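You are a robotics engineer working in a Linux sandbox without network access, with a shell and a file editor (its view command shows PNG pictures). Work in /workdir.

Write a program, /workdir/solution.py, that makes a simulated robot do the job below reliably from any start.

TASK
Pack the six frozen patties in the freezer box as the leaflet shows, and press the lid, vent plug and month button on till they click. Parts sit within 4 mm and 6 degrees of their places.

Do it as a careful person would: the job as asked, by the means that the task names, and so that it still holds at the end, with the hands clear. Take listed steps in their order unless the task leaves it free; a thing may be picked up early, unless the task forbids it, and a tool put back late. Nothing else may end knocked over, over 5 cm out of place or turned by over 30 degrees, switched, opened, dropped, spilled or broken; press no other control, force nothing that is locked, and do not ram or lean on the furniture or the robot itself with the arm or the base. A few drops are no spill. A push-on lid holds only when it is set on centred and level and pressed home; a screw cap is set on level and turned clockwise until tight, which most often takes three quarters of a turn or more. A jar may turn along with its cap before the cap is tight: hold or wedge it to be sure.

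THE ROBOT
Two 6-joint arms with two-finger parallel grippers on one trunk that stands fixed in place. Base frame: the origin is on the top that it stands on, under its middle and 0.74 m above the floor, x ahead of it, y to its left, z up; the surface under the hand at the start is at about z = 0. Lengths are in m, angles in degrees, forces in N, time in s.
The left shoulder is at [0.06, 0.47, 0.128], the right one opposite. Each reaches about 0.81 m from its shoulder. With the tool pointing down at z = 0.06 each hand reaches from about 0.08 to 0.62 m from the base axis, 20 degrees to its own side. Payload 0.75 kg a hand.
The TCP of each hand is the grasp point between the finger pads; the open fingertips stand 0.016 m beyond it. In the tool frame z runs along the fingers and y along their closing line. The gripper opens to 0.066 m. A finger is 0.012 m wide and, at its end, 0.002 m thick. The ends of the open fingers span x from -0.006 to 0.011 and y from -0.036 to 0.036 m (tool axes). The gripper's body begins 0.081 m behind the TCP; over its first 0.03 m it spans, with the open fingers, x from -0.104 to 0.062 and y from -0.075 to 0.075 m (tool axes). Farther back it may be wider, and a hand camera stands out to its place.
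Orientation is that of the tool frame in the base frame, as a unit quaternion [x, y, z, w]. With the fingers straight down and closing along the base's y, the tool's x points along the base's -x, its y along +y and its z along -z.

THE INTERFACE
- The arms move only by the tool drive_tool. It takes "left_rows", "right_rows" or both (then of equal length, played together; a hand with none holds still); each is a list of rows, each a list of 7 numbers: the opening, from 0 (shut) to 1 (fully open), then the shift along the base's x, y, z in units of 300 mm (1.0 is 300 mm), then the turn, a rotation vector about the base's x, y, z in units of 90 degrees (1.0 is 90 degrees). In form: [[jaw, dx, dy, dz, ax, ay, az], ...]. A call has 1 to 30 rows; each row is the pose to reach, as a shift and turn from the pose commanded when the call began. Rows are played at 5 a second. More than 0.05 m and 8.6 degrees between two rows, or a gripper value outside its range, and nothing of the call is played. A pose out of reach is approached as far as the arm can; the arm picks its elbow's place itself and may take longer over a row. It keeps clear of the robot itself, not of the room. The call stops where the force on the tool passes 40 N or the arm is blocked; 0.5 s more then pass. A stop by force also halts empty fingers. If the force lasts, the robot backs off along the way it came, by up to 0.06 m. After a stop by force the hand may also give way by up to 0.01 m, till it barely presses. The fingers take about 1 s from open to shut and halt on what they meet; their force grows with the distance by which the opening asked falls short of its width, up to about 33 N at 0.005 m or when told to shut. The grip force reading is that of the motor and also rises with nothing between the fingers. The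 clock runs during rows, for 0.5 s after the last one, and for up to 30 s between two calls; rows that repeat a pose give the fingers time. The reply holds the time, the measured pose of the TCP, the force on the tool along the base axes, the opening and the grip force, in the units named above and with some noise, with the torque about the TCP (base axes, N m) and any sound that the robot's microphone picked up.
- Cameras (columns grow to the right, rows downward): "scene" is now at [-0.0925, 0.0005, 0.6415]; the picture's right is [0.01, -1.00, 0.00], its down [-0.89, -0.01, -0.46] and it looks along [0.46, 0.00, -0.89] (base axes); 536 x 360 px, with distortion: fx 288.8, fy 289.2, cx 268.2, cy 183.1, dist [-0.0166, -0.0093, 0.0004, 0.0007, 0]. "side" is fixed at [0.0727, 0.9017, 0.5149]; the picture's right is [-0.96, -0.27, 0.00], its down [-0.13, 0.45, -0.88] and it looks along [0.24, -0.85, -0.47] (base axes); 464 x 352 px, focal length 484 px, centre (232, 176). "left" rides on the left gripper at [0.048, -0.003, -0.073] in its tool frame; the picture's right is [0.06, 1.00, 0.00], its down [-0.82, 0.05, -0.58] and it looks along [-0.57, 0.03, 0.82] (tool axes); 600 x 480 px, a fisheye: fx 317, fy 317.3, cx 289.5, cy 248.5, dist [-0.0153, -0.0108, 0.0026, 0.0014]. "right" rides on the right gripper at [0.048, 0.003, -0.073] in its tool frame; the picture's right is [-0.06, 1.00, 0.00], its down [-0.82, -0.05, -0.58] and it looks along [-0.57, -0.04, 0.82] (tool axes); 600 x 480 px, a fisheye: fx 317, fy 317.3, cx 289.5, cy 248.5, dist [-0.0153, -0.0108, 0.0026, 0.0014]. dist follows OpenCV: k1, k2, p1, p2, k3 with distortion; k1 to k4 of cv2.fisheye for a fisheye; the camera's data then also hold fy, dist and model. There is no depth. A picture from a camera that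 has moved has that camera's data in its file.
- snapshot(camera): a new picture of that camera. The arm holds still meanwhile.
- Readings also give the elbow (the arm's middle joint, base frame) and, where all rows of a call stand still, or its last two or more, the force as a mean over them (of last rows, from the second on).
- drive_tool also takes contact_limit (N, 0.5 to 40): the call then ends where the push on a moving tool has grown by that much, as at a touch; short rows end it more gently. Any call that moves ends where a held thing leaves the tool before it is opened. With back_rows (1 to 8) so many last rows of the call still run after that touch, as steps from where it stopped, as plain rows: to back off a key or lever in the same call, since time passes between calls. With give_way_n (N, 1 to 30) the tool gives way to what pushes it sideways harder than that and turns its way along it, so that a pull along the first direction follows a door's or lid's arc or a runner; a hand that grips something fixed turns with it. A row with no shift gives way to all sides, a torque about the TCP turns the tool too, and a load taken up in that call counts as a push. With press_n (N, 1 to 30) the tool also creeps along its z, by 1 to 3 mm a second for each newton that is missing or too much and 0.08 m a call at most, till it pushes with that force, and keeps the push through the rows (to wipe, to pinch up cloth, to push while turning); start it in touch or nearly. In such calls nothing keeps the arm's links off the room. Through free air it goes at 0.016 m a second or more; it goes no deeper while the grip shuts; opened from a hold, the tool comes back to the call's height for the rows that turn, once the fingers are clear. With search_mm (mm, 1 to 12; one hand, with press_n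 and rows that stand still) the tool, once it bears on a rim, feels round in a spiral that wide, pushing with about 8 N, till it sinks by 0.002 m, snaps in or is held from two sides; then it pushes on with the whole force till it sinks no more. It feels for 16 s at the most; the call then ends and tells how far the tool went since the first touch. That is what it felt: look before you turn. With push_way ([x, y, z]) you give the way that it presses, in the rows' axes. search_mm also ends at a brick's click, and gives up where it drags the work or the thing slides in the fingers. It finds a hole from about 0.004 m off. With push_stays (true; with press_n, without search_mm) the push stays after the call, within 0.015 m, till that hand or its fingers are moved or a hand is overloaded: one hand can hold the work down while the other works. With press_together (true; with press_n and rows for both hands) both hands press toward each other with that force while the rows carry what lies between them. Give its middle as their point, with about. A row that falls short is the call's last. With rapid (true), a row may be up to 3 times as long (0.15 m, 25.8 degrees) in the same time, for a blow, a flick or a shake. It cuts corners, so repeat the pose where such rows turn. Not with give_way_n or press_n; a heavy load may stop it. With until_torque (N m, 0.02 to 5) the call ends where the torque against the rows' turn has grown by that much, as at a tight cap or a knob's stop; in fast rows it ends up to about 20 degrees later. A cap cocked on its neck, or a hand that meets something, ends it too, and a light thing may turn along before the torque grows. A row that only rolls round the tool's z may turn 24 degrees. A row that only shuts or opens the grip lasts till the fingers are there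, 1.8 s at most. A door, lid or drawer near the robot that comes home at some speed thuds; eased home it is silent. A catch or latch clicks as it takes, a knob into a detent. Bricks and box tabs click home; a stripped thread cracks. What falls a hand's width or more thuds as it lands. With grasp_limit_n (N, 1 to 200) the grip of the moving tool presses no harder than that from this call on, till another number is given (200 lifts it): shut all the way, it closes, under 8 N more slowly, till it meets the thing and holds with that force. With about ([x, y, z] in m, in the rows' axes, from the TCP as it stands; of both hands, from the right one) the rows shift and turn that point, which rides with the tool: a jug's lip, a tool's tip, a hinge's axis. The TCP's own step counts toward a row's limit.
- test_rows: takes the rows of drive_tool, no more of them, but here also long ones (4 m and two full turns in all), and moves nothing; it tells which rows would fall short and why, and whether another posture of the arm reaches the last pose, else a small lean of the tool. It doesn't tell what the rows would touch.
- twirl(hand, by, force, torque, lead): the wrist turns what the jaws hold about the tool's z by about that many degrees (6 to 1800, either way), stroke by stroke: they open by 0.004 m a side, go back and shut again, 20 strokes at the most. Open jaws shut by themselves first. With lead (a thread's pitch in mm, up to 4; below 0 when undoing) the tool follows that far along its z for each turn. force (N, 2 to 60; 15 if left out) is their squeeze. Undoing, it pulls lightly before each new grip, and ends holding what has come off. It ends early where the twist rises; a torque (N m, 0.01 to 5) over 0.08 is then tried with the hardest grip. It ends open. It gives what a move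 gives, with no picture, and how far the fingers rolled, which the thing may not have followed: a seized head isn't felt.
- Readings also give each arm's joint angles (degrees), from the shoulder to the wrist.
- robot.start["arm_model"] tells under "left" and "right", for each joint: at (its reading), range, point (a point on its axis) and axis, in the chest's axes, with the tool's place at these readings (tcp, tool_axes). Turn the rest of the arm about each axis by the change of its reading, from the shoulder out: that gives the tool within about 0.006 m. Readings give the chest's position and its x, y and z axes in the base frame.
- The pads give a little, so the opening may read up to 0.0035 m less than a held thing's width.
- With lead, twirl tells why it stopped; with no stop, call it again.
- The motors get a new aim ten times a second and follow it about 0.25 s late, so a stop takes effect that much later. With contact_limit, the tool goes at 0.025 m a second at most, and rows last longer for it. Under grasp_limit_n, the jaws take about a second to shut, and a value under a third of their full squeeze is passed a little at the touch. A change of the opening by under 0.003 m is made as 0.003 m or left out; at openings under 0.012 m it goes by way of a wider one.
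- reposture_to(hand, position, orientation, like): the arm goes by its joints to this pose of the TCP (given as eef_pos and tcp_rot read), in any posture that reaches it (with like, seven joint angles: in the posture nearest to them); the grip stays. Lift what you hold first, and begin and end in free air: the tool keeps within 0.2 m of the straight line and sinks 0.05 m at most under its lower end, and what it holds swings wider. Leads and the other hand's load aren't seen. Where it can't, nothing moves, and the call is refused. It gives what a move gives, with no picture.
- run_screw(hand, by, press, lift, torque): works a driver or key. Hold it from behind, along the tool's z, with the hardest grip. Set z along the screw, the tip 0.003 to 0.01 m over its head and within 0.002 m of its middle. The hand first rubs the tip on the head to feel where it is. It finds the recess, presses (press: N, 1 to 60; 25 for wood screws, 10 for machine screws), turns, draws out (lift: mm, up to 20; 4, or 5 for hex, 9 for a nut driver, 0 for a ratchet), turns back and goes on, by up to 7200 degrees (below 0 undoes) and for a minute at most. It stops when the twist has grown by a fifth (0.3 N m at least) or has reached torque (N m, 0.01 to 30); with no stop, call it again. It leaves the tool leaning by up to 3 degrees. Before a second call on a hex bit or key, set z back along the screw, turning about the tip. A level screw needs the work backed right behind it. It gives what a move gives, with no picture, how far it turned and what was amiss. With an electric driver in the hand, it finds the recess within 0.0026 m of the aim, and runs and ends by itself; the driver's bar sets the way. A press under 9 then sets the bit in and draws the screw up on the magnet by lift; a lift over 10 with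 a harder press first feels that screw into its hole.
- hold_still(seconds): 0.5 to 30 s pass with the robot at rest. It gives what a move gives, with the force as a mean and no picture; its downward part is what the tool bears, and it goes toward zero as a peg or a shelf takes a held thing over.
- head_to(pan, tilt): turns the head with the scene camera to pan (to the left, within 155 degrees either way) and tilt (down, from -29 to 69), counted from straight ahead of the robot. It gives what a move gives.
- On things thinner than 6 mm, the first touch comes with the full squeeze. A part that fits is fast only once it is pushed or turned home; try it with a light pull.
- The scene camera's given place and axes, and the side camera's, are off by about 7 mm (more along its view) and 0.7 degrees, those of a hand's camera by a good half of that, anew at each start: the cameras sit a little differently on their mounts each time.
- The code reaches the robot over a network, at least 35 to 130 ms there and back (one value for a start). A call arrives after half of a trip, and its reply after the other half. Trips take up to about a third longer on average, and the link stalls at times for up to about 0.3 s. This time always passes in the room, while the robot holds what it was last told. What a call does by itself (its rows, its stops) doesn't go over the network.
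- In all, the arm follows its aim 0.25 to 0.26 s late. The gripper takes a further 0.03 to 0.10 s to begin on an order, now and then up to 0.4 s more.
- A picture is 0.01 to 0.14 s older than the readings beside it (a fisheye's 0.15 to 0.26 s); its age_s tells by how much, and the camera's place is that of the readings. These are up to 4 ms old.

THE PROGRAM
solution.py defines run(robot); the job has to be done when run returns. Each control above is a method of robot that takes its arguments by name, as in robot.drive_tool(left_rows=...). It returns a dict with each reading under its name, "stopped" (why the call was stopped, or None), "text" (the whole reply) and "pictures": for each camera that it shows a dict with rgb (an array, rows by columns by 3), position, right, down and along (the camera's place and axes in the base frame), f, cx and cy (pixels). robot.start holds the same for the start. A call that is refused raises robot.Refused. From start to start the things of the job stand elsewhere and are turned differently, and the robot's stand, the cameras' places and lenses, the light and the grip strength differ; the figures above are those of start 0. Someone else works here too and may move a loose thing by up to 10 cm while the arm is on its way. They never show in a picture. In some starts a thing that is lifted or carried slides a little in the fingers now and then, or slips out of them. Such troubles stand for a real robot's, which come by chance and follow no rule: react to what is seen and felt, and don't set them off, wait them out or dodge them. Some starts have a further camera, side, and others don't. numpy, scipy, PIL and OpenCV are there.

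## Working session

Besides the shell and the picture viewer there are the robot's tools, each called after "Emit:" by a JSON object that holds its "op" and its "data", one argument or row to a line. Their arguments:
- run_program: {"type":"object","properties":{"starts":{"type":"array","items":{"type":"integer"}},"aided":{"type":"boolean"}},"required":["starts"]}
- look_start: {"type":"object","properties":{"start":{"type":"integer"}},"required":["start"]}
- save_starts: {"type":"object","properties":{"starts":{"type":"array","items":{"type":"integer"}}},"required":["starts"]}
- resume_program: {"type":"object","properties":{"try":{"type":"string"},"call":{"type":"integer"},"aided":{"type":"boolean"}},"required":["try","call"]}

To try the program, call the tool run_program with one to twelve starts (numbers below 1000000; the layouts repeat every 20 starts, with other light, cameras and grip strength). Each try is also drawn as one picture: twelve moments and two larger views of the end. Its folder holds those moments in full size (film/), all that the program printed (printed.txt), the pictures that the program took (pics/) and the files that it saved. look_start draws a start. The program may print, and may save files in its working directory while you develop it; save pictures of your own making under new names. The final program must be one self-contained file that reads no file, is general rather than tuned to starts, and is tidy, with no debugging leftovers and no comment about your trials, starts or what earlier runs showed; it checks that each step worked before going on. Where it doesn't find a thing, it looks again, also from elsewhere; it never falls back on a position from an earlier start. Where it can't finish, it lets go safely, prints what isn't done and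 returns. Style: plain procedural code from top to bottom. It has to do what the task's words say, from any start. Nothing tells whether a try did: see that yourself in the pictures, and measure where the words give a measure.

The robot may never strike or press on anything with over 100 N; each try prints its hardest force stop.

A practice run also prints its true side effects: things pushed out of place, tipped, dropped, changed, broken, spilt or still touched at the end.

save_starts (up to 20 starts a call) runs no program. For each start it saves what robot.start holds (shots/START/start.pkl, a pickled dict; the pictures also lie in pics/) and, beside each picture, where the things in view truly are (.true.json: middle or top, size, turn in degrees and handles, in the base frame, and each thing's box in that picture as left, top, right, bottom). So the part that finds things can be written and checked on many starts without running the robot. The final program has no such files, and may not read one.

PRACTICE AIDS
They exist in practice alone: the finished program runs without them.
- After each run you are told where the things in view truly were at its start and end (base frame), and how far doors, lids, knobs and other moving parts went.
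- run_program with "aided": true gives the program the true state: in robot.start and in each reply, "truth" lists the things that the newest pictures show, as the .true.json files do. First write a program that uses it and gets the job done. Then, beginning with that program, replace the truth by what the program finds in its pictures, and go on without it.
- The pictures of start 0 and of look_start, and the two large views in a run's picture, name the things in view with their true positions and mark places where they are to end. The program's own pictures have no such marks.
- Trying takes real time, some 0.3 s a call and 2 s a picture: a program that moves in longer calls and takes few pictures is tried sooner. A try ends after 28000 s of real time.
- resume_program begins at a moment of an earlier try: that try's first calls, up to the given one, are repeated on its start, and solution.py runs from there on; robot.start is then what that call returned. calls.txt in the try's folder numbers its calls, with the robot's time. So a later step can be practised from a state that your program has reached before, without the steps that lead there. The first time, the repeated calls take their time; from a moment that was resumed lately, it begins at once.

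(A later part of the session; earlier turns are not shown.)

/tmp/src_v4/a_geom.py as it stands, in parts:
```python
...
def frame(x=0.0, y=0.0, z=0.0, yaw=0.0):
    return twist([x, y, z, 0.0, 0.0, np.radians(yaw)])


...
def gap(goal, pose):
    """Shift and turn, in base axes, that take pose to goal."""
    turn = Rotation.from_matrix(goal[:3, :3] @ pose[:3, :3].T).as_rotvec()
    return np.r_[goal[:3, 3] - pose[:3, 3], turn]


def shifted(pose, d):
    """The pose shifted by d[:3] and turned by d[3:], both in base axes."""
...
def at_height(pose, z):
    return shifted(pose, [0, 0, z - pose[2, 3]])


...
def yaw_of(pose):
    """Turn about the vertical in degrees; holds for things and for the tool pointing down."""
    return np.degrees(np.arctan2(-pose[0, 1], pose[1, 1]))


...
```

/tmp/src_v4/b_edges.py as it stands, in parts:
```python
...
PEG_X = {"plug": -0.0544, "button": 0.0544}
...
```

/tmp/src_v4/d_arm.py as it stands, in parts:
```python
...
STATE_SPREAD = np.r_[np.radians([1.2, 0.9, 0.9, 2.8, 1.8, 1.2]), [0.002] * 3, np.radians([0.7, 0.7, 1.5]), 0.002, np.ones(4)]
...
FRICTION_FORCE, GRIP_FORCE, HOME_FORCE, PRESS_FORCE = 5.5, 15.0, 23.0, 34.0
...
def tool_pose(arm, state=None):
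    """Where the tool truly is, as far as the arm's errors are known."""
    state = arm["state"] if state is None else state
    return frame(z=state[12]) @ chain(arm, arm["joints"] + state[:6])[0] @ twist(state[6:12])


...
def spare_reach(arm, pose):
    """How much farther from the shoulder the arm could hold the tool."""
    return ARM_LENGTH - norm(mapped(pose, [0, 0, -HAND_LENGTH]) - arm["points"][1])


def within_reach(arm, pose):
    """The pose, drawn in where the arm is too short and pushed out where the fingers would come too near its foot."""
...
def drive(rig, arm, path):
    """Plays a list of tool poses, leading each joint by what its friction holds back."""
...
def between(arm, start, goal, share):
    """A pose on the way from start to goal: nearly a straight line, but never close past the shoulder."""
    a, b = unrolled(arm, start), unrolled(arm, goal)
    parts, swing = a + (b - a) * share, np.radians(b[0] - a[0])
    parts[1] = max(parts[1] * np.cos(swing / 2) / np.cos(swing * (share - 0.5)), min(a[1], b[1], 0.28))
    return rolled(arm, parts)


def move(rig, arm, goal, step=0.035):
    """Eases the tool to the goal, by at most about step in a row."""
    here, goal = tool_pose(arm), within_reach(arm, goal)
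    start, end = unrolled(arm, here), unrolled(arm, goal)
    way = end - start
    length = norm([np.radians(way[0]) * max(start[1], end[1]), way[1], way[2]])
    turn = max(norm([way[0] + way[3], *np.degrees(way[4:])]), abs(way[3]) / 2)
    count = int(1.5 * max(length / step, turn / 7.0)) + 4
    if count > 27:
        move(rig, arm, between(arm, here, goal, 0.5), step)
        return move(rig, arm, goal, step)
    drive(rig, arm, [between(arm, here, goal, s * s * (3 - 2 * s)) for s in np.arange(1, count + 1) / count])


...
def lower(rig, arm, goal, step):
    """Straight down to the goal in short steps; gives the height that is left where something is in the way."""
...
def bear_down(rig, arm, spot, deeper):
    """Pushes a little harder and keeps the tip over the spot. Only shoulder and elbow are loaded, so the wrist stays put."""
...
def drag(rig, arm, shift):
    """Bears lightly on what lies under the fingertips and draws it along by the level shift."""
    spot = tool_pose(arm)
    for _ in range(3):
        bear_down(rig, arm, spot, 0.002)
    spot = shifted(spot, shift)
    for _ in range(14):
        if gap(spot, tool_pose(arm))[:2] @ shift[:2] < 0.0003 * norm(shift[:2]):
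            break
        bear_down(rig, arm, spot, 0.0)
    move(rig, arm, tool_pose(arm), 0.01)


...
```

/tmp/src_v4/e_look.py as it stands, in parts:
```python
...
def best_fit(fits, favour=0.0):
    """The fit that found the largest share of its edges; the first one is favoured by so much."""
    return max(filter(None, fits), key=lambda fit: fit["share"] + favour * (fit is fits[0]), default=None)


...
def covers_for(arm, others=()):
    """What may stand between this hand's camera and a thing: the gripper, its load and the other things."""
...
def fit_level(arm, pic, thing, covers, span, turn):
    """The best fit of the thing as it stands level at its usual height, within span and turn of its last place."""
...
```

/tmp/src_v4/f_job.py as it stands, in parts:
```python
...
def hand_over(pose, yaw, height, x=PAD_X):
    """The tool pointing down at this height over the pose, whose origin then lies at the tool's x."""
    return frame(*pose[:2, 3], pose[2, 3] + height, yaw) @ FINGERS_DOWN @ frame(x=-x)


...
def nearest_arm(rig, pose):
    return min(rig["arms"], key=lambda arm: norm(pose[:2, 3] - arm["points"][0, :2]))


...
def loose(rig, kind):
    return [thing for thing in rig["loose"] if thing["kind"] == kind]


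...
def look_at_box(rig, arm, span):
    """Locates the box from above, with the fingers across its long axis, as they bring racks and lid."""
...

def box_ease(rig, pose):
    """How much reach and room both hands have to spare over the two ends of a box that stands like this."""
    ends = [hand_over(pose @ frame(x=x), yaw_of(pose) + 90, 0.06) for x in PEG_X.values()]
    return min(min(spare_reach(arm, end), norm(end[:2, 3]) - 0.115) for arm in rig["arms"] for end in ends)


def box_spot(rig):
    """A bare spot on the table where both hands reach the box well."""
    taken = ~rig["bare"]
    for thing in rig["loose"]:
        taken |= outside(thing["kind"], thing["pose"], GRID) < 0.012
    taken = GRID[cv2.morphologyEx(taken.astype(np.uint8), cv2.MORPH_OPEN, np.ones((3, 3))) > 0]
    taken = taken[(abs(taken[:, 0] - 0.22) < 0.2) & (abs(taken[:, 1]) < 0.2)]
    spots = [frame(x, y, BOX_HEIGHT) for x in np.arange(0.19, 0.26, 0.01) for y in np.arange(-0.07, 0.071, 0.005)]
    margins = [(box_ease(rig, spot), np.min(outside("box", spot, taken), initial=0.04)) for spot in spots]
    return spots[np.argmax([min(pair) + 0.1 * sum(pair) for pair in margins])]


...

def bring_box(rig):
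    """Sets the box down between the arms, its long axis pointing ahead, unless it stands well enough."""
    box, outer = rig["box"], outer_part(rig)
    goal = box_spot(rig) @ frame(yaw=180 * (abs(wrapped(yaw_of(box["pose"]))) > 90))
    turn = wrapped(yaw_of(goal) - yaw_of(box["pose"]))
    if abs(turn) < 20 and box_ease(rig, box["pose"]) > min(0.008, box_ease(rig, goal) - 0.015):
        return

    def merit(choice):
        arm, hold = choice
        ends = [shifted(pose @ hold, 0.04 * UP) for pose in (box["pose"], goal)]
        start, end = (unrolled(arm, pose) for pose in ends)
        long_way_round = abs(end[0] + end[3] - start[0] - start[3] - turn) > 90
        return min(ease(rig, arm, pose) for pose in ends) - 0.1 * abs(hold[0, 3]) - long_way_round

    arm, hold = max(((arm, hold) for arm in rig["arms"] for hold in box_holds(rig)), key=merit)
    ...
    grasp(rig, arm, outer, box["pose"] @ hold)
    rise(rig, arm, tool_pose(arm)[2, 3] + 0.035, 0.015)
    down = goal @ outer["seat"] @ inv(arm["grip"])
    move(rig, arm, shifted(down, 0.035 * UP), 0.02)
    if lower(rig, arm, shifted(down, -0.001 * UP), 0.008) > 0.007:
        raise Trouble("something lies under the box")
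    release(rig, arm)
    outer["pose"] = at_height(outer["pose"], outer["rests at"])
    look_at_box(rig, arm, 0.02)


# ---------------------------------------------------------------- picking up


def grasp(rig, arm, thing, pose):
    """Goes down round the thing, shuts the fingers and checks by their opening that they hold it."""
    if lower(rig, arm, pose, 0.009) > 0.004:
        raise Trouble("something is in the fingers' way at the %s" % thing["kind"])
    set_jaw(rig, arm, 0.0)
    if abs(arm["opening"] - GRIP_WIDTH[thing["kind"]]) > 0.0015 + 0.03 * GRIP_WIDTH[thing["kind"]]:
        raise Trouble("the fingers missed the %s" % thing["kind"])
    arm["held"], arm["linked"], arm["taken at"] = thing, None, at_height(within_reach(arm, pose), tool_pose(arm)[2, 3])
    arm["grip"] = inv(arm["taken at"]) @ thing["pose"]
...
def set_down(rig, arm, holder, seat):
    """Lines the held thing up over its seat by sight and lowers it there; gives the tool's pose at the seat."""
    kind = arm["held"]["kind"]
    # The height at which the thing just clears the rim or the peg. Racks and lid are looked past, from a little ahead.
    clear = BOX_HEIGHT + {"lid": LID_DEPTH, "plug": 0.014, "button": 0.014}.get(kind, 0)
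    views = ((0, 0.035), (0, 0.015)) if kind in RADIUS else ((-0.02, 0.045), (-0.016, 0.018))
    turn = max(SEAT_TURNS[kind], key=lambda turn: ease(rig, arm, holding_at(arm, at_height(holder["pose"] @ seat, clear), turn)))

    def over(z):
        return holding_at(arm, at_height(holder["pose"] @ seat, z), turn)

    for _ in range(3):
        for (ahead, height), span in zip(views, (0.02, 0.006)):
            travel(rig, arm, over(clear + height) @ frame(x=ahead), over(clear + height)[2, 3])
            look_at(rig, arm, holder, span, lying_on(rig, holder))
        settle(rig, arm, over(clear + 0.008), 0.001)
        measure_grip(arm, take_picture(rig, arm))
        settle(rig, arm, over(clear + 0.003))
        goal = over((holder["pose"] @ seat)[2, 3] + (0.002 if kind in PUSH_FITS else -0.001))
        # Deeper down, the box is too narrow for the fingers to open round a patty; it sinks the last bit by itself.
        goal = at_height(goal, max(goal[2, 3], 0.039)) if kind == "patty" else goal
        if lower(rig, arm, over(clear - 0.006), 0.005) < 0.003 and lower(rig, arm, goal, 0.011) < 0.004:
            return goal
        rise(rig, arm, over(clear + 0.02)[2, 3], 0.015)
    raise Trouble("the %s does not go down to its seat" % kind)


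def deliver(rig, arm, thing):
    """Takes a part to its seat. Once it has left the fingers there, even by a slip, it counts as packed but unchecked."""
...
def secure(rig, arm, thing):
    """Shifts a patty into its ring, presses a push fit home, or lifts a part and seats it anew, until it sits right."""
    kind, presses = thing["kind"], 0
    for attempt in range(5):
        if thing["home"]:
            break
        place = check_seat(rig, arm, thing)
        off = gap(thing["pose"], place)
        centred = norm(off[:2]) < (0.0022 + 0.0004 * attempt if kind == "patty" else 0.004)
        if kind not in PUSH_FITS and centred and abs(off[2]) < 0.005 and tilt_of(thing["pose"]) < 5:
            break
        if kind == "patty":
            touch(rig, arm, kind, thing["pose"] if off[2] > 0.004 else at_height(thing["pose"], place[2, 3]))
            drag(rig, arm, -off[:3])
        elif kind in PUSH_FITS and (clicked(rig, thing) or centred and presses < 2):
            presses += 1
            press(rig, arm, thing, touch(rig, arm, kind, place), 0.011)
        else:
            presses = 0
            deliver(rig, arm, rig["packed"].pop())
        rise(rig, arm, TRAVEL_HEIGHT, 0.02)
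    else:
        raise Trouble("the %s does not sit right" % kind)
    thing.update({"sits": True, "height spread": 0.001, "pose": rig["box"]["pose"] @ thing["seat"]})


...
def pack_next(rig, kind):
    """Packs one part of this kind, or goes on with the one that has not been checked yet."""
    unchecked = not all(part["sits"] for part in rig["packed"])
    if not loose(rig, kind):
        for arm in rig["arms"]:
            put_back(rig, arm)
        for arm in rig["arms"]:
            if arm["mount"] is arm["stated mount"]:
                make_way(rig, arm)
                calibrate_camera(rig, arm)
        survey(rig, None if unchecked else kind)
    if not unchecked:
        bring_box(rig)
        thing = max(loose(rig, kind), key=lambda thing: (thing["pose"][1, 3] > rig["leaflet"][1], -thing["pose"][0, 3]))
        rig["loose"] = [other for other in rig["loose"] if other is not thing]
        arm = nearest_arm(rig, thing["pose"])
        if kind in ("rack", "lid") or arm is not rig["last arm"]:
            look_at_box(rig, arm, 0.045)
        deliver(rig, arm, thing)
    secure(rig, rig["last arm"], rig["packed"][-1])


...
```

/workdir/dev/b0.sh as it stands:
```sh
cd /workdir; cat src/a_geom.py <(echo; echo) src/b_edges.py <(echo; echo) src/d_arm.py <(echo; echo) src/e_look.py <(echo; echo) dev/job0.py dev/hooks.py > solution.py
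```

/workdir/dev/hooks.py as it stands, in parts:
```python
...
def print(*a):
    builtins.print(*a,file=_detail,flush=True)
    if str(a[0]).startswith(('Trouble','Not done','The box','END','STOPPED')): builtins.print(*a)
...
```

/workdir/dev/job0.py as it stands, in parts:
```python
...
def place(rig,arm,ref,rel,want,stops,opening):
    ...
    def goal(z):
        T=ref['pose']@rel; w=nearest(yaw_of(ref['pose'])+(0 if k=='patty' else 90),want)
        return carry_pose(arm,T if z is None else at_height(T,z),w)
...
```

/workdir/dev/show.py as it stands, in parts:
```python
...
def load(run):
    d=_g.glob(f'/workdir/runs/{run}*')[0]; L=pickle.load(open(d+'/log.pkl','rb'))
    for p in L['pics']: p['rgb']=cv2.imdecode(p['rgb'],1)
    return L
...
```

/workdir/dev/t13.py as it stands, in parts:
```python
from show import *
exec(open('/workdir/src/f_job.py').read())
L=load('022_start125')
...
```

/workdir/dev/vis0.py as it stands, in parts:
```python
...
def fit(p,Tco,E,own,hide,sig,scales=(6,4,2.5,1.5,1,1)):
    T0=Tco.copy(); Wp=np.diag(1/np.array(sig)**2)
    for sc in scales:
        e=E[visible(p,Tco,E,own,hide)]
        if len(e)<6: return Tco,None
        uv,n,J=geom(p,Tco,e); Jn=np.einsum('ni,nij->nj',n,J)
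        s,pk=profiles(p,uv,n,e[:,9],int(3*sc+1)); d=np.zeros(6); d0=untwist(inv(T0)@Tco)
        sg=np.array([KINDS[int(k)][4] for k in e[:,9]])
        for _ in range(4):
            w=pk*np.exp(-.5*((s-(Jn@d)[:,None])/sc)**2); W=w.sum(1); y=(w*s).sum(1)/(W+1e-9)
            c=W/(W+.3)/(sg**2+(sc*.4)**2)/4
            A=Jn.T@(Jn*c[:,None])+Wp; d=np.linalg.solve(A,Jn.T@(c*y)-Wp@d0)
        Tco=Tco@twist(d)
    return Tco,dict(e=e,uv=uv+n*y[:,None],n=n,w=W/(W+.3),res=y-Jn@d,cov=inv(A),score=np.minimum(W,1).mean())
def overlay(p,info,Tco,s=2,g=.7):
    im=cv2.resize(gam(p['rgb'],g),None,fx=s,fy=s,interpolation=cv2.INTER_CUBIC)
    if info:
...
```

```bash
cd /workdir && cat dev/hooks.py dev/b.sh dev/tw_offset.py dev/tw_caps.py dev/tw_drop.py; echo ------; cat dev/t15.py; echo -----; diff /tmp/e_new.py src/e_look.py; ls dev; ls runs
```

```text
# ---- practice only
from itertools import takewhile
import pickle, time, traceback
LOG={'drive':[],'fits':[],'pics':[]}
TRUE={'freezer box':'box','patty rack':'rack','frozen patty':'patty','freezer box lid':'lid','vent plug':'plug','month button':'button'}
NOW=[0,0]
import builtins
_detail=open('detail.txt','w')
def print(*a):
    builtins.print(*a,file=_detail,flush=True)
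    if str(a[0]).startswith(('Trouble','Not done','The box','END','STOPPED')): builtins.print(*a)
def install(rig):
    g=globals(); rb=rig['robot']
    def keep(pic):
        for i,p in enumerate(LOG['pics']):
            if p['rgb'] is pic['rgb']: return i
        LOG['pics'].append({k:v for k,v in pic.items() if isinstance(k,str)}); return len(LOG['pics'])-1
    class P:
        start=rb.start; Refused=rb.Refused; last=None
        def __getattr__(s,n):
            def call(**k):
                r=getattr(rb,n)(**k); s.last=r; NOW[0]=r.get('time_s',NOW[0]); NOW[1]+=1
                if n=='snapshot':
                    p=list(r['pictures'].values())[0]; p['truth']=r.get('truth'); p['call']=NOW[1]
                    if k['camera']=='scene': print('  [%d] scene'%keep(p))
                if r.get('stopped'): print('STOPPED',NOW,r['stopped'])
                for line in r['text'].split('\n'):
                    if 'heard' in line.lower(): print('SOUND',NOW,line)
                return r
            return call
    rig['robot']=proxy=P()
    s0=g['send']
    def send(rig,arm,commands,still=1,**o):
        j0,p0=arm['joints'].copy(),arm['play'].copy(); h=arm['name']; goal=arm.pop('goal',None)
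        try: s0(rig,arm,commands,still,**o)
        finally:
            r=proxy.last
            if h+'_ft_force' in r: LOG['drive'].append(dict(h=h,j0=j0,p0=p0,jg=goal,cmd=commands[-1] if commands else j0+p0,j1=arm['joints'].copy(),n=len(commands),F=np.r_[arm['force'],r[h+'_moment']],held=arm['held'] and arm['held']['kind'],t=r['time_s'],op=arm['opening'],call=NOW[1],T=tool_pose(arm),by=[f.name for f in traceback.extract_stack()[-6:-1]]))
    g['send']=send
    d0=g['drive']
    def drive(rig,arm,path):
        j=arm['joints']
        for T in path[::4]+path[-1:]: j=joints_for(arm,T,j)
        arm['goal']=j; d0(rig,arm,path)
    g['drive']=drive
    t0=g['take_picture']
    def take_picture(rig,arm):
        pic=t0(rig,arm); pic['h']=arm['name']; pic['opening']=arm['opening']; pic['cam']=tool_pose(arm)@arm['mount']; pic['mount']=arm['mount']; keep(pic); return pic
    g['take_picture']=take_picture
    l0=g['locate']
    def locate(arm,pic,thing,span,others=(),**k):
        before=pickle.dumps((arm,thing,span,others,k)); old=thing['pose']
        f=l0(arm,pic,thing,span,others,**k); i=keep(pic)
        LOG['fits'].append(dict(pic=i,what=thing['kind'],fit=f,before=before,cam=tool_pose(arm)@arm['mount'],pose=thing['pose']))
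        msg=''
        if f:
            msg=('' if 'state' in f else 'ASKEW %.0f '%tilt_of(thing['pose']))+'%.2f n%d at %s %.1f moved %s'%(f['share'],f['count'],np.round(thing['pose'][:3,3]*1e3,1),yaw_of(thing['pose']),np.round(gap(thing['pose'],old)[[0,1,2,5]]*[1e3,1e3,1e3,57.3],1))
        c=[t for t in pic.get('truth') or [] if TRUE.get(t['name'])==thing['kind']]
        if c:
            tr=min(c,key=lambda t:norm(np.r_[t['centre'][:2],t['foot_top_z'][0]]-thing['pose'][:3,3])); msg+=' true %s z%s y%s t%s'%(tr['centre'][:2],tr['foot_top_z'][0],tr['yaw'],tr.get('tilt'))
        print('  [%d] %s %s%s'%(i,thing['kind'],'' if f else 'NOT FOUND',msg))
        return f
    g['locate']=locate
    m0=g['measure_grip']
    def measure_grip(arm,pic):
        before=pickle.dumps(arm); old=arm['grip']; f=None; k=arm['held']['kind']
        try: f=m0(arm,pic)
        finally:
            i=keep(pic); LOG['fits'].append(dict(pic=i,what='held '+k,fit=f,before=before,grip=arm['grip']))
            print('  [%d] held %s'%(i,k),'NOT FOUND' if not f else '%.2f n%d at %s change %s'%(f['share'],f['count'],np.round(arm['grip'][:3,3]*1e3,1),np.round(gap(arm['grip'],old)*([1e3]*3+[57.3]*3),1)))
        return f
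    g['measure_grip']=measure_grip
    f0=g['fit_fingers']
    def fit_fingers(pic,*a):
        f=f0(pic,*a); LOG['fits'].append(dict(pic=keep(pic),what='fingers',fit=f)); print('  fingers',f and '%.2f'%f['share']); return f
    g['fit_fingers']=fit_fingers
    def trace(name,show):
        f0=g[name]
        def f(rig,*a,**k):
            if name in ('deliver','survey'): print('=====',name,NOW,show(rig,*a) if name=='deliver' else '')
            r=f0(rig,*a,**k)
            if name!='deliver': print('   >',name,show(rig,*a),np.round(r,4) if isinstance(r,float) else '')
            return r
        g[name]=f
    miss=lambda arm,T:np.round(gap(T,tool_pose(arm))*([1e3]*3+[57.3]*3),1)
    trace('deliver',lambda rig,arm,t,*a:(t['kind'],np.round(t['pose'][:2,3],3).tolist()))
    trace('check_seat',lambda rig,arm,t:'off %s %s'%(t['kind'],np.round((t['pose']-rig['box']['pose']@t['seat'])[:3,3]*1e3,1)))
    trace('drag',lambda rig,arm,d:'%s F %s'%(np.round(d[:2]*1e3,1),' '.join('%.0f'%d['F'][2] for d in LOG['drive'][-18:] if 'drag' in d['by'])))
    trace('survey',lambda rig,*a:'leaflet %s '%np.round(rig['leaflet'],3)+' '.join('%s%s'%(t['kind'],np.round(t['pose'][:2,3]*1e3).astype(int)) for t in rig['loose']))
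    trace('lower',lambda rig,arm,T,*a:'z %.4f miss %s F %s'%(T[2,3],miss(arm,T),arm['force']))
    trace('grasp',lambda rig,arm,*a:'%s %s yaw %.0f wrist %.0f lean %.0f room %.3f opening %.4f'%(a[0]['kind'],arm['name'],yaw_of(tool_pose(arm)),unrolled(arm,tool_pose(arm))[3],57.3*unrolled(arm,tool_pose(arm))[5],room(rig,arm,tool_pose(arm)),arm['opening']))
    trace('press',lambda rig,arm,*a:' '.join('%.0f'%d['F'][2] for d in list(takewhile(lambda d:'press' in d['by'],LOG['drive'][::-1]))[::-1]))
    trace('release',lambda rig,arm,*a:'opening %.4f'%[d for d in LOG['drive'] if 'set_jaw' in d['by']][-1]['op'])
    LOG['rig']=rig
def dump():
    rig=LOG.pop('rig'); LOG['arms']={a['name']:a for a in rig['arms']}
    for p in LOG['pics']: p['rgb']=cv2.imencode('.png',p['rgb'])[1]
    pickle.dump(LOG,open('log.pkl','wb'))
    print('END',NOW)
np.set_printoptions(suppress=True,linewidth=170)

_insist,_run=insist,run
def insist(rig,*a):
    if 'rig' not in LOG:
        install(rig); globals().get('tweak',lambda rig:0)(rig)
    return _insist(rig,*a)
def run(robot):
    try: _run(robot)
    finally: dump()
cd /workdir; for f in src/[a-f]_*.py dev/hooks.py "$@"; do cat $f; echo; echo; done > solution.py; python3 -m py_compile solution.py
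def tweak(rig):
    g=globals(); s0=g['set_down']; rng=np.random.default_rng(1)
    def set_down(rig,arm,holder,seat):
        if arm['held']['kind']=='patty' and rng.random()<0.6:
            a=rng.uniform(0,6.28); seat=seat@frame(0.0045*np.cos(a),0.002*np.sin(a))
        s0(rig,arm,holder,seat)
    g['set_down']=set_down
ORDER[:]=['lid','plug','button']
DROP=dict(rack=0.7,patty=0.5,lid=1,plug=1,button=1)
def tweak(rig):
    g=globals(); s0=g['set_down']; rng=np.random.default_rng(int(abs(rig['robot'].start['left_eef_pos'][0])*1e4)); seen=set()
    def set_down(rig,arm,holder,seat):
        k=arm['held']['kind']; n=len(rig['packed'])
        if n not in seen:
            seen.add(n)
            if rng.random()<DROP[k]:
                rise(rig,arm,0.13); share=rng.uniform(0.1,0.85)
                goal=holding_at(arm,at_height(holder['pose']@seat,0.115),max(SEAT_TURNS[k],key=lambda t:ease(rig,arm,holding_at(arm,at_height(holder['pose']@seat,0.09),t))))
                move(rig,arm,between(arm,tool_pose(arm),goal,share))
                t=arm['held']; let_go(arm); set_jaw(rig,arm,min(arm['opening']+0.01,0.066)); set_jaw(rig,arm,0.0)
                raise Trouble('TEST drop %s %d share %.2f at %s'%(k,n,share,np.round(t['pose'][:3,3],3)))
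        return s0(rig,arm,holder,seat)
    g['set_down']=set_down
------
from show import *
import glob,time
exec(open('/tmp/e_new.py').read())
def draws(arm,cov,n):
    g=np.zeros((n,17)); g[:,:13]=np.random.default_rng(0).multivariate_normal(np.zeros(13),cov[:13,:13],n); return arm['state']+g
L=load('022_start132')
for i in (3,4,5,6,8,9,14,18):
    f=[f for f in L['fits'] if f['pic']==i and not f['what'].startswith('held')][0]; pic=L['pics'][i]
    arm,thing,span,others,k=pickle.loads(f['before'])
    search=(arm,pic,thing,covers_for(arm,others),span,min(10,400*span))
    cov=arm['cov']+np.diag(STATE_SPREAD**2)*(0.5 if i>3 else 0)
    t=time.time(); R=[fit_level(*search,cov,[g]) for g in [arm['state'],*draws(arm,cov,24)]]; t=time.time()-t
    b=best_fit(R)
    print(i,f['what'],'%.2f'%f['fit']['share'],'t %.2f'%(t/25),[round(r['share'],2) if r else 0 for r in R],np.round(np.degrees(b['state'][:6]),1),np.round(b['state'][[6,7,8,12]]*1e3,1))
-----
1,2c1,62
< from scipy.linalg import block_diag
< def refine(arm, pic, model, covers, state, cov, start=None):
---
> # ---------------------------------------------------------------- looking with a hand's camera
> 
> LOOK_NOISE = np.diag(np.r_[[0.0003] * 3, np.radians([0.15] * 3)] ** 2)
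> STATE_DRIFT = np.diag(np.r_[np.radians([0.05] * 6), np.zeros(11)] ** 2)
> GRIP_SPREAD = np.r_[0.003, 0.0007, 0.003, np.radians([1.0, 4.0, 1.5])]
> ROUND_GRIP_SPREAD = np.r_[0.003, 0.0005, 0.002, np.radians([0.3, 1.5, 0.3])]
> 
> 
> def take_picture(rig, arm):
>     return rig["robot"].snapshot(camera=arm["name"])["pictures"][arm["name"]]
> 
> 
> def best_fit(fits, favour=0.0):
>     """The fit that found the largest share of its edges; the first one is favoured by so much."""
>     return max(filter(None, fits), key=lambda fit: fit["share"] + favour * (fit is fits[0]), default=None)
> 
> 
> def fit_fingers(pic, stated, opening):
>     """Finds the black fingers in their own camera's picture."""
>     model = finger_model(opening)
>     edges = model["edges"][::3]
>     normal = edge_geometry(pic, stated, edges)[1]
>     shifts = np.stack(np.meshgrid(np.arange(-14, 15), np.arange(-12, 13), np.arange(-20, 21, 2)), -1).reshape(-1, 1, 3) / 1000
>     uv = project(pic, mapped(stated, edges[:, :3] + shifts))
>     light = np.log(smooth(pic, 2.0).mean(2) + 10)
>     score = np.clip(sample(light, uv + 4 * normal) - sample(light, uv - 4 * normal), 0, 1).mean(1)
>     pose = stated @ frame(*shifts[score.argmax(), 0])
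>     return fit_edges(pic, pose, model, [], pose, np.diag([0.004 ** 2] * 3 + [0.001 ** 2] * 3))
> 
> 
> def calibrate_camera(rig, arm):
>     """Measures where the camera sits on the gripper, against one background after another."""
>     best = None
>     side = np.sign(arm["points"][0, 1])
>     for x, y, yaw in ((0.2, 0.14, -70), (0.22, 0.12, -120), (0.25, 0.15, -30), (0.2, 0.25, -100)):
>         travel(rig, arm, frame(x, side * y, 0.17, side * yaw) @ FINGERS_DOWN)
>         best = best_fit([best, fit_fingers(take_picture(rig, arm), inv(arm["stated mount"]), arm["opening"])])
>         if best and best["share"] > 0.9:
>             break
>     if best is None or best["share"] < 0.5:
>         raise Trouble("the %s camera does not show its fingers" % arm["name"])
>     arm["mount"] = inv(best["pose"])
> 
> 
> def covers_for(arm, others=()):
>     """What may stand between this hand's camera and a thing: the gripper, its load and the other things."""
>     tool = inv(arm["mount"])
>     covers = [(tool, gripper_solids(arm["opening"]))]
>     if arm["held"]:
>         covers.append((tool @ arm["grip"], COVERS[arm["held"]["kind"]]))
>     return covers + [(tool @ inv(tool_pose(arm)) @ other["pose"], COVERS[other["kind"]]) for other in others]
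> 
> 
> def pose_in(state):
>     return frame(*state[13:16], np.degrees(state[16]))
> 
> 
> def in_camera(arm, state):
>     return inv(tool_pose(arm, state) @ arm["mount"]) @ pose_in(state)
> 
> 
> def refine(arm, pic, model, covers, state, cov):
7c67
<     fit = fit_edges(pic, expected if start is None else start, model, covers, expected, spread)
---
>     fit = fit_edges(pic, expected, model, covers, expected, spread)
15,20c75,77
< def fit_level(arm, pic, thing, covers, span, turn, cov, guesses):
<     """The best fit of the thing as it stands level at its usual height, within span and turn of its last place.
< 
<     The search begins from each of the guesses at the arm's errors; cov tells how well these are known.
<     """
<     model, cov = MODELS[thing["kind"]], block_diag(cov[:13, :13], np.diag([0.01, 0.01, thing["height spread"], 0.05]) ** 2)
---
> def fit_level(arm, pic, thing, covers, span, turn):
>     """The best fit of the thing as it stands level at its usual height, within span and turn of its last place."""
>     model = MODELS[thing["kind"]]
21a79,80
>     # As long as the wrist's errors are unknown, the search begins from several guesses at them.
>     bends = np.radians([0, -2.5, 2.5, -5, 5]) if arm["cov"][3, 3] > np.radians(1.5) ** 2 else [0.0]
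23,29c82,93
<     for flip, guess in product(flips, guesses):
<         start = inv(tool_pose(arm, guess) @ arm["mount"]) @ thing["pose"] @ frame(yaw=flip)
<         start = search_edges(pic, start, model, covers, span, turn)
<         found = tool_pose(arm) @ arm["mount"] @ start
<         state = np.r_[arm["state"][:13], found[:2, 3], thing["rests at"], np.radians(yaw_of(found))]
<         fits.append(refine(arm, pic, model, covers, state, cov, start))
<     return best_fit(fits)
---
>     for flip, pitch, roll in product(flips, bends, bends[:3]):
>         state, cov = arm["state"].copy(), arm["cov"].copy()
>         state[3:5] += pitch, 1.3 * roll
>         camera = tool_pose(arm, state) @ arm["mount"]
>         found = camera @ search_edges(pic, inv(camera) @ thing["pose"] @ frame(yaw=flip), model, covers, span, turn)
>         state[13:] = *found[:2, 3], thing["rests at"], np.radians(yaw_of(found))
>         cov[13:], cov[:, 13:] = 0, 0
>         cov[13:, 13:] = np.diag([0.01, 0.01, thing["height spread"], 0.05]) ** 2
>         fits.append(refine(arm, pic, model, covers, state, cov))
>     if arm["linked"] is thing:
>         fits.append(refine(arm, pic, model, covers, arm["state"], arm["cov"]))
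>     return best_fit(fits[::-1], 0.04 * (arm["linked"] is thing))
31a96,164
> def fit_askew(arm, pic, thing, covers, span, turn):
>     """The best fit of the thing as it leans or lies on something else; the arm's errors count as known."""
>     model, back = MODELS[thing["kind"]], inv(tool_pose(arm) @ arm["mount"])
>     lean = np.radians(15 if thing["kind"] in RADIUS else 5)
>     flips = (0, 180) if thing["kind"] == "lid" else (0,)
>     guesses = [back @ thing["pose"]]
>     for height, flip in product((0.002, 0.011, 0.02), flips):
>         level = at_height(levelled(thing["pose"]), thing["rests at"] + height) @ frame(yaw=flip)
>         found = search_edges(pic, back @ level, model, covers, span, turn)
>         guesses += [found @ twist([0, 0, 0, a * lean, b * lean, 0]) for a, b in ((1, 0), (-1, 0), (0, 1), (0, -1))]
>     cov = np.diag([0.004, 0.004, 0.004, lean, lean, 0.1]) ** 2
>     return best_fit([fit_edges(pic, guess, model, covers, guess, cov) for guess in guesses])
> 
> 
> def locate(arm, pic, thing, span, others=()):
>     """Looks for the thing within span of its last place, and updates that place if it is there."""
>     kind = thing["kind"]
>     # On its spot, which has the same colour, plug or button shows only a part of its outline.
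>     least = LEAST_SHARE[kind] - 0.1 * (kind in PEG_X and "holder" in thing)
>     search = (arm, pic, thing, covers_for(arm, others), span, 0 if kind in RADIUS else min(10, 400 * span))
>     fit = fit_level(*search)
>     share = fit["share"] if fit else 0
>     if share < least + 0.17 and not thing["sits"] and kind not in PEG_X:
>         askew = fit_askew(*search)
>         if askew and askew["share"] > max(share, least) + 0.12:
>             thing["pose"], arm["linked"] = tool_pose(arm) @ arm["mount"] @ askew["pose"], None
>             return askew
>     if share < least:
>         return None
>     arm["state"], arm["cov"], arm["linked"] = fit["state"], fit["cov"] + STATE_DRIFT, thing
>     thing["pose"] = pose_in(fit["state"])
>     return fit
> 
> 
> def look_at(rig, arm, thing, span, others=()):
>     """Locates the thing from where the hand is, else from a little higher and farther back; gives the picture."""
>     for step in (None, frame(x=0.015, z=-0.015)):
>         if step is not None:
>             move(rig, arm, tool_pose(arm) @ step)
>         pic = take_picture(rig, arm)
>         if arm["held"]:
>             measure_grip(arm, pic)
>         if locate(arm, pic, thing, span, others):
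>             return pic
>     raise Trouble("the %s is not where it was" % thing["kind"])
> 
> 
> def measure_grip(arm, pic):
>     """Updates how the held thing sits in the fingers; if it has slid or swung, it is sought farther off."""
>     kind, tool = arm["held"]["kind"], inv(arm["mount"])
>     covers = [(tool, gripper_solids(arm["opening"]))]
>     back = inv(arm["grip"])
>     lever = np.cross(back[:3, 3], back[:3, :3], axisb=0, axisc=0)
>     to_thing = np.block([[back[:3, :3], lever], [np.zeros((3, 3)), back[:3, :3]]])
>     cov = to_thing @ np.diag((ROUND_GRIP_SPREAD if kind in RADIUS else GRIP_SPREAD) ** 2) @ to_thing.T
>     pinch = frame(x=PAD_X, z=0.01)
>     slides = [pinch @ twist([x, 0, z, 0, np.radians(pitch), 0]) @ inv(pinch)
>               for x in (0, -0.006, 0.006) for z in (0, 0.005) for pitch in (0, -9, 9)]
>     fits = []
>     for slide in slides:
>         expected = tool @ slide @ arm["grip"]
>         fits.append(fit_edges(pic, expected, MODELS[kind], covers, expected, cov))
>         if fits[0] and fits[0]["share"] > LEAST_SHARE[kind] + 0.1:
>             break
>     fit = best_fit(fits, 0.05)
>     if not fit or fit["share"] < LEAST_SHARE[kind]:
>         raise Trouble("the %s does not sit right in the fingers" % kind)
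>     arm["grip"] = arm["mount"] @ fit["pose"]
>     return fit
an1.py
an2.py
an3.py
an4.py
an5.py
an6.py
b.sh
b0.sh
bx.py
cal1.pkl
cal1.py
cap_range.py
capgeo.py
col.py
col2.py
col3.py
crop.py
det.py
det2.py
dims.py
dl.py
dr.py
drop.py
f2.py
fing.pkl
fingcal.py
hooks.py
job0.py
judge.py
kin.py
leaf.py
probe_fine.py
probe_lib.py
probe_reach.py
rd.py
refit.py
show.py
st.py
t1.py
t10.py
t11.py
t12.py
t13.py
t14.py
t15.py
t2.py
t3.py
t4.py
t5.py
t6.py
t7.py
t8.py
t9.py
tw_caps.py
tw_drop.py
tw_offset.py
tw_res1.py
u.py
vis0.py
012_start101
012_start102
012_start103
012_start105
012_start107
012_start119
013_start102
013_start103
013_start104
013_start105
013_start106
013_start108
013_start109
013_start110
013_start113
013_start117
013_start118
013_start119
017_start103
017_start105
017_start114
017_start119
018_start109
018_start111
018_start112
018_start113
018_start115
018_start116
019_start112
019_start113
019_start115
019_start116
020_start115
021_start120
021_start121
021_start122
022_start123
022_start124
022_start125
022_start126
022_start127
022_start128
022_start129
022_start130
022_start131
022_start132
```

```bash
cd /workdir && cat dev/judge.py dev/t6.py dev/t10.py dev/show.py
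```

```text
# judge.py RUNPREFIX: worst offsets from the last truth seen of each part (aided dev runs), troubles and sounds
from show import *
import glob,re
for d in sorted(glob.glob('/workdir/runs/'+sys.argv[1]+'*')):
    det=open(d+'/detail.txt').read()
    pr=re.findall(r'> press (.*)',det)
    print(d[-12:],'snaps',det.count('SOUND'),'drags',det.count('> drag'),'askew',det.count('ASKEW'),'notfound',det.count('NOT FOUND'),'presses',[(len(p.split()),max(map(float,p.split()))) for p in pr if p.split()])
from show import *
import glob
for d in sorted(glob.glob('/workdir/runs/%s_*'%sys.argv[1])):
    L=pickle.load(open(d+'/log.pkl','rb')); D=L['drive']
    for i,x in enumerate(D):
        if 'drag' in x['by'] and 'drag' not in D[i-1]['by']:
            j=i
            while 'drag' in D[j]['by']: j+=1
            F=[f for f in L['fits'] if f['what']=='patty' and f['fit']]
            a=[f for f in F if L['pics'][f['pic']]['call']<x['call']][-1]; b=[f for f in F if L['pics'][f['pic']]['call']>x['call']][0]
            R=[f for f in L['fits'] if f['what']=='rack' and f['fit']]
            ra=[f for f in R if f['pic']==a['pic']][0]; rb=[f for f in R if f['pic']==b['pic']][0]
            p=lambda k:np.round((D[k]['T'][:2,3]-D[i-1]['T'][:2,3])*1e3,1)
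            print(d[-3:],x['h'][0],'z',np.round([(D[k]['T'][2,3]-0.04)%0.022*1e3 for k in (i-2,i-1,i+2)],1),'n',j-i,'hand',p(i+2),p(j-2),p(j-1),p(j),'patty',np.round((b['pose']-a['pose'])[:2,3]*1e3,1),'rack',np.round((rb['pose']-ra['pose'])[:2,3]*1e3,1))
from show import *
import glob
rows=[]
for pre in sys.argv[1:]:
  for d in sorted(glob.glob('/workdir/runs/%s_*'%pre)):
    L=pickle.load(open(d+'/log.pkl','rb')); D=L['drive']
    for i,x in enumerate(D):
        if 'release' in x['by'] and 'set_jaw' in x['by'] and D[i-1]['held']=='patty' and 'deliver' in ' '.join(x['by']+['deliver']) and x['T'][0,3]<0.33:
            call=lambda f:L['pics'][f['pic']]['call']
            R=[f for f in L['fits'] if f['what']=='rack' and f['fit']]
            P=[f for f in L['fits'] if f['what']=='patty' and f['fit']]
            H=[f for f in L['fits'] if f['what']=='held patty' and f['fit'] and call(f)<x['call']][-1]
            try:
                ra=[f for f in R if call(f)<x['call']][-1]; rb=[f for f in R if call(f)>x['call']][0]; p=[f for f in P if call(f)>x['call']][0]
            except IndexError: continue
            held=(D[i-1]['T']@H['grip'])[:3,3]
            loc=(np.linalg.inv(rb['pose'])@p['pose'])[:3,3]; s=np.sign(loc[0]); 
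            loc0=(np.linalg.inv(ra['pose'])@np.r_[held,1])[:3]
            w=np.sign(rb['pose'][0,0])
            off=np.array([(loc[0]-s*0.0435)*w,loc[1]*w])*1e3; off0=np.array([(loc0[0]-s*0.0435)*w,loc0[1]*w])*1e3
            rows.append((round((ra['pose'][2,3]-0.004)/0.022),'near' if s*w<0 else 'far ',d[-12:],x['h'][0],'z %.1f'%(D[i-1]['T'][2,3]*1e3),'gap %.1f'%((loc0[2]-0.004)*1e3),'open +%.1f'%((x['op']-D[i-1]['op'])*1e3),'held off',np.round(off0,1),'after',np.round(off,1),'%.1f'%np.linalg.norm(off),'rack moved',np.round((rb['pose']-ra['pose'])[:2,3]*1e3,1),'Fz %.0f %.0f'%(D[i-1]['F'][2],D[i+1]['F'][2])))
for r in sorted(rows,key=lambda r:r[:3]): print(*r)
import sys; sys.path.insert(0,'/workdir/dev')
from u import *
import glob as _g
np.set_printoptions(suppress=True,linewidth=170)
for f in sorted(_g.glob('/workdir/src/[a-e]*.py')): exec(open(f).read())
def load(run):
    d=_g.glob(f'/workdir/runs/{run}*')[0]; L=pickle.load(open(d+'/log.pkl','rb'))
    for p in L['pics']: p['rgb']=cv2.imdecode(p['rgb'],1)
    return L
def overlay(p,fits,s=1.5,g=.7,tag=''):
    im=cv2.resize(gam(p['rgb'],g),None,fx=s,fy=s,interpolation=cv2.INTER_CUBIC)
    for r in fits:
      if r:
        for u,w in zip(project(p,mapped(r['pose'],r['edges'][:,:3])),r['found']): cv2.circle(im,tuple(np.round(u*s+(s-1)/2).astype(int)),1,(0,255,0) if w>.3 else (255,0,255),-1)
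    cv2.putText(im,tag,(4,22),0,.7,(255,255,0),2)
    return im
if __name__=='__main__':
    L=load(sys.argv[1]); ids=[int(x) for x in sys.argv[2].split(',')]; s=float(sys.argv[3]) if len(sys.argv)>3 else 1
    n=int(sys.argv[4]) if len(sys.argv)>4 else (2 if len(ids)<=4 else 3)
    tile([overlay(L['pics'][i],[f['fit'] for f in L['fits'] if f['pic']==i and len(sys.argv)<6],s,tag=str(i)) for i in ids],n)
```

```bash
cd /workdir && python3 - <<'EOF'
import re
def sub(path, old, new):
    s=open(path).read(); assert s.count(old)==1,(path,old,s.count(old)); open(path,'w').write(s.replace(old,new))
J='src/f_job.py'; A='src/d_arm.py'; E='src/e_look.py'
# A
sub(J,'''def box_ease(rig, pose):
    """How much reach and room both hands have to spare over the two ends of a box that stands like this."""
    ends = [hand_over(pose @ frame(x=x), yaw_of(pose) + 90, 0.06) for x in PEG_X.values()]
    return min(min(spare_reach(arm, end), norm(end[:2, 3]) - 0.115) for arm in rig["arms"] for end in ends)
''','''def box_ease(arms, pose, off_post=0.115):
    """How much reach and room the hands have to spare over the two ends of a box that stands like this."""
    ends = [hand_over(pose @ frame(x=x), yaw_of(pose) + 90, 0.06) for x in PEG_X.values()]
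    return min(min(spare_reach(arm, end), norm(end[:2, 3]) - off_post) for arm in arms for end in ends)
''')
sub(J,'margins = [(box_ease(rig, spot),','margins = [(box_ease(rig["arms"], spot),')
sub(J,'''def bring_box(rig):
    """Sets the box down between the arms, its long axis pointing ahead, unless it stands well enough."""''','''def bring_box(rig, arms):
    """Sets the box down in the middle, its long axis pointing ahead, unless it stands well enough for these arms."""''')
sub(J,'''    if abs(turn) < 20 and box_ease(rig, box["pose"]) > min(0.008, box_ease(rig, goal) - 0.015):
        return
''','''    # Once there is something in the box, it is moved only if it has to be.
    most_turn, off_post, spare = (35, 0.085, 0.0) if rig["packed"] else (20, 0.115, 0.008)
    if abs(turn) < most_turn and box_ease(arms, box["pose"], off_post) > min(spare, box_ease(arms, goal) - 0.015):
        return
''')
sub(J,'''        bring_box(rig)
        thing = max(loose(rig, kind), key=lambda thing: (thing["pose"][1, 3] > rig["leaflet"][1], -thing["pose"][0, 3]))
        rig["loose"] = [other for other in rig["loose"] if other is not thing]
        arm = nearest_arm(rig, thing["pose"])
        if kind in ("rack", "lid") or arm is not rig["last arm"]:
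            look_at_box(rig, arm, 0.045)
        deliver(rig, arm, thing)
''','''        thing = max(loose(rig, kind), key=lambda thing: (thing["pose"][1, 3] > rig["leaflet"][1], -thing["pose"][0, 3]))
        arm = nearest_arm(rig, thing["pose"])
        ready_box(rig, arm, kind)
        rig["loose"] = [other for other in rig["loose"] if other is not thing]
        deliver(rig, arm, thing)
''')
sub(J,'''    look_at_box(rig, arm, 0.02)


''','''    look_at_box(rig, arm, 0.02)


def ready_box(rig, arm, kind):
    """Sees to it that the arm which brings the next part reaches the box and has seen it with its own camera."""
    stale = kind in ("rack", "lid") or arm is not rig["last arm"]
    if rig["packed"] and stale and box_ease([arm], rig["box"]["pose"]) > -0.03:
        look_at_box(rig, arm, 0.045)
    bring_box(rig, [arm] if rig["packed"] else rig["arms"])
    if arm is not rig["last arm"]:
        look_at_box(rig, arm, 0.045)


''')
# B, E
sub(J,'''        goal = at_height(goal, max(goal[2, 3], 0.039)) if kind == "patty" else goal
        if lower(''','''        goal = at_height(goal, max(goal[2, 3], 0.041)) if kind == "patty" else goal
        # Plug and button may come to rest on their pegs; they are pressed home afterwards.
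        if kind in PEG_X and lower(rig, arm, goal, 0.005) < 0.012:
            return goal
        if lower(''')
sub(J,'''        centred = norm(off[:2]) < (0.0022 + 0.0004 * attempt if kind == "patty" else 0.004)
''','''        centred = norm(off[:2]) < {"patty": 0.0022 + 0.0004 * attempt, "rack": 0.004, "lid": 0.004}.get(kind, 0.0055)
''')
# C
sub(A,'''    for _ in range(3):
        bear_down(rig, arm, spot, 0.002)
    spot = shifted(spot, shift)
    for _ in range(14):
        if gap(spot, tool_pose(arm))[:2] @ shift[:2] < 0.0003 * norm(shift[:2]):
''','''    for _ in range(4):
        bear_down(rig, arm, spot, 0.002)
        if arm["force"][2] > FRICTION_FORCE:
            break
    spot = shifted(spot, shift)
    for _ in range(14):
        if gap(spot, tool_pose(arm))[:2] @ shift[:2] < 0.001 * norm(shift[:2]):
''')
# F
sub(A,'''    drive(rig, arm, [between(arm, here, goal, s * s * (3 - 2 * s)) for s in np.arange(1, count + 1) / count])
''','''    shares = np.arange(1, count + 1) / count
    drive(rig, arm, [within_reach(arm, between(arm, here, goal, share)) for share in shares ** 2 * (3 - 2 * shares)])
''')
# D
sub(E,'''def fit_level(arm, pic, thing, covers, span, turn):
    """The best fit of the thing as it stands level at its usual height, within span and turn of its last place."""''','''def fit_level(arm, pic, thing, covers, span, turn, doubt=0.0):
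    """The best fit of the thing as it stands level at its usual height, within span and turn of its last place.

    With doubt, that share of the first uncertainty about the arm's errors is taken up again.
    """''')
sub(E,'''        state, cov = arm["state"].copy(), arm["cov"].copy()
''','''        state, cov = arm["state"].copy(), arm["cov"] + doubt * np.diag(STATE_SPREAD ** 2)
''')
sub(E,'''    fit = fit_level(*search)
    share = fit["share"] if fit else 0
''','''    fit = fit_level(*search)
    if thing["sits"] and not (fit and fit["share"] > 0.85):
        fit = best_fit([fit, fit_level(*search, doubt=0.5)], 0.06)
    share = fit["share"] if fit else 0
''')
sub(E,'askew["share"] > max(share, least) + 0.12','askew["share"] > max(share, least, 0.6) + 0.12')
EOF
sed -i 's/^        s0(rig,arm,holder,seat)/        return s0(rig,arm,holder,seat)/' dev/tw_offset.py
cat > dev/t16.py <<'EOF'
from show import *
import glob,time
for pre in sys.argv[1:]:
  for d in sorted(glob.glob('/workdir/runs/%s*'%pre)):
    L=load(d.split('/')[-1]); out=[]; n=0; gains=[]
    for f in L['fits']:
        if f['what'] not in ('box','rack','lid') : continue
        arm,thing,span,others,k=pickle.loads(f['before'])
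        if not thing['sits'] or (f['fit'] and f['fit']['share']>0.85): continue
        pic=L['pics'][f['pic']]; n+=1
        r=fit_level(arm,pic,thing,covers_for(arm,others),span,min(10,400*span),0.5)
        s0=f['fit']['share'] if f['fit'] else 0; s1=r['share'] if r else 0
        gains.append(s1-s0)
        if s1>s0+0.045: out.append((f['pic'],f['what'],round(s0,2),round(s1,2),np.round(np.degrees(r['state'][:6]-arm['state'][:6]),1).tolist()))
    print(d[-12:],n,np.round(np.percentile(gains,[10,50,90]),2) if gains else ''); 
    for o in out[:8]: print('    ',*o)
EOF
cd dev && time python3 t16.py 022 021
```

```text
022_start123 18 [-0.01  0.    0.01]
     78 box 0 0.42 [0.0, 0.1, 0.0, 0.1, -0.1, -0.0]
022_start124 35 [-0.01  0.    0.02]
     86 box 0 0.38 [-0.0, 0.0, 0.0, 0.0, -0.0, 0.0]
     106 box 0.67 0.72 [-0.0, -0.0, -0.0, 0.0, -0.1, 0.0]
022_start125 29 [-0.    0.    0.01]
022_start126 20 [-0.01  0.    0.01]
022_start127 19 [0.  0.  0.1]
     85 box 0 0.5 [0.0, 0.1, 0.0, 0.1, -0.1, 0.0]
     93 box 0 0.41 [0.0, 0.0, -0.0, 0.1, -0.1, 0.0]
022_start128 15 [-0.01  0.    0.  ]
022_start129 16 [-0.  0.  0.]
022_start130 17 [0.   0.   0.01]
022_start131 21 [0. 0. 0.]
022_start132 27 [0.   0.   0.18]
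     6 box 0.6 0.9 [-0.9, 0.4, 0.2, 3.0, -1.6, -0.1]
     7 box 0.59 0.86 [-0.7, 0.3, 0.1, 2.8, -1.6, -0.1]
     14 box 0.65 0.87 [-0.7, 0.1, 0.0, 2.6, -1.2, -0.0]
     18 rack 0.76 0.83 [-0.5, 0.1, 0.0, 1.8, 0.3, -0.1]
     32 box 0.79 0.93 [-0.5, -0.1, -0.1, 2.1, -1.1, -0.1]
     38 box 0.85 0.92 [-0.2, 0.0, -0.0, 1.4, -0.8, -0.2]
021_start120 21 [0.   0.   0.01]
021_start121 30 [0. 0. 0.]
021_start122 31 [0.   0.   0.01]
real	0m44.341s
user	0m43.871s
sys	0m0.640s
```

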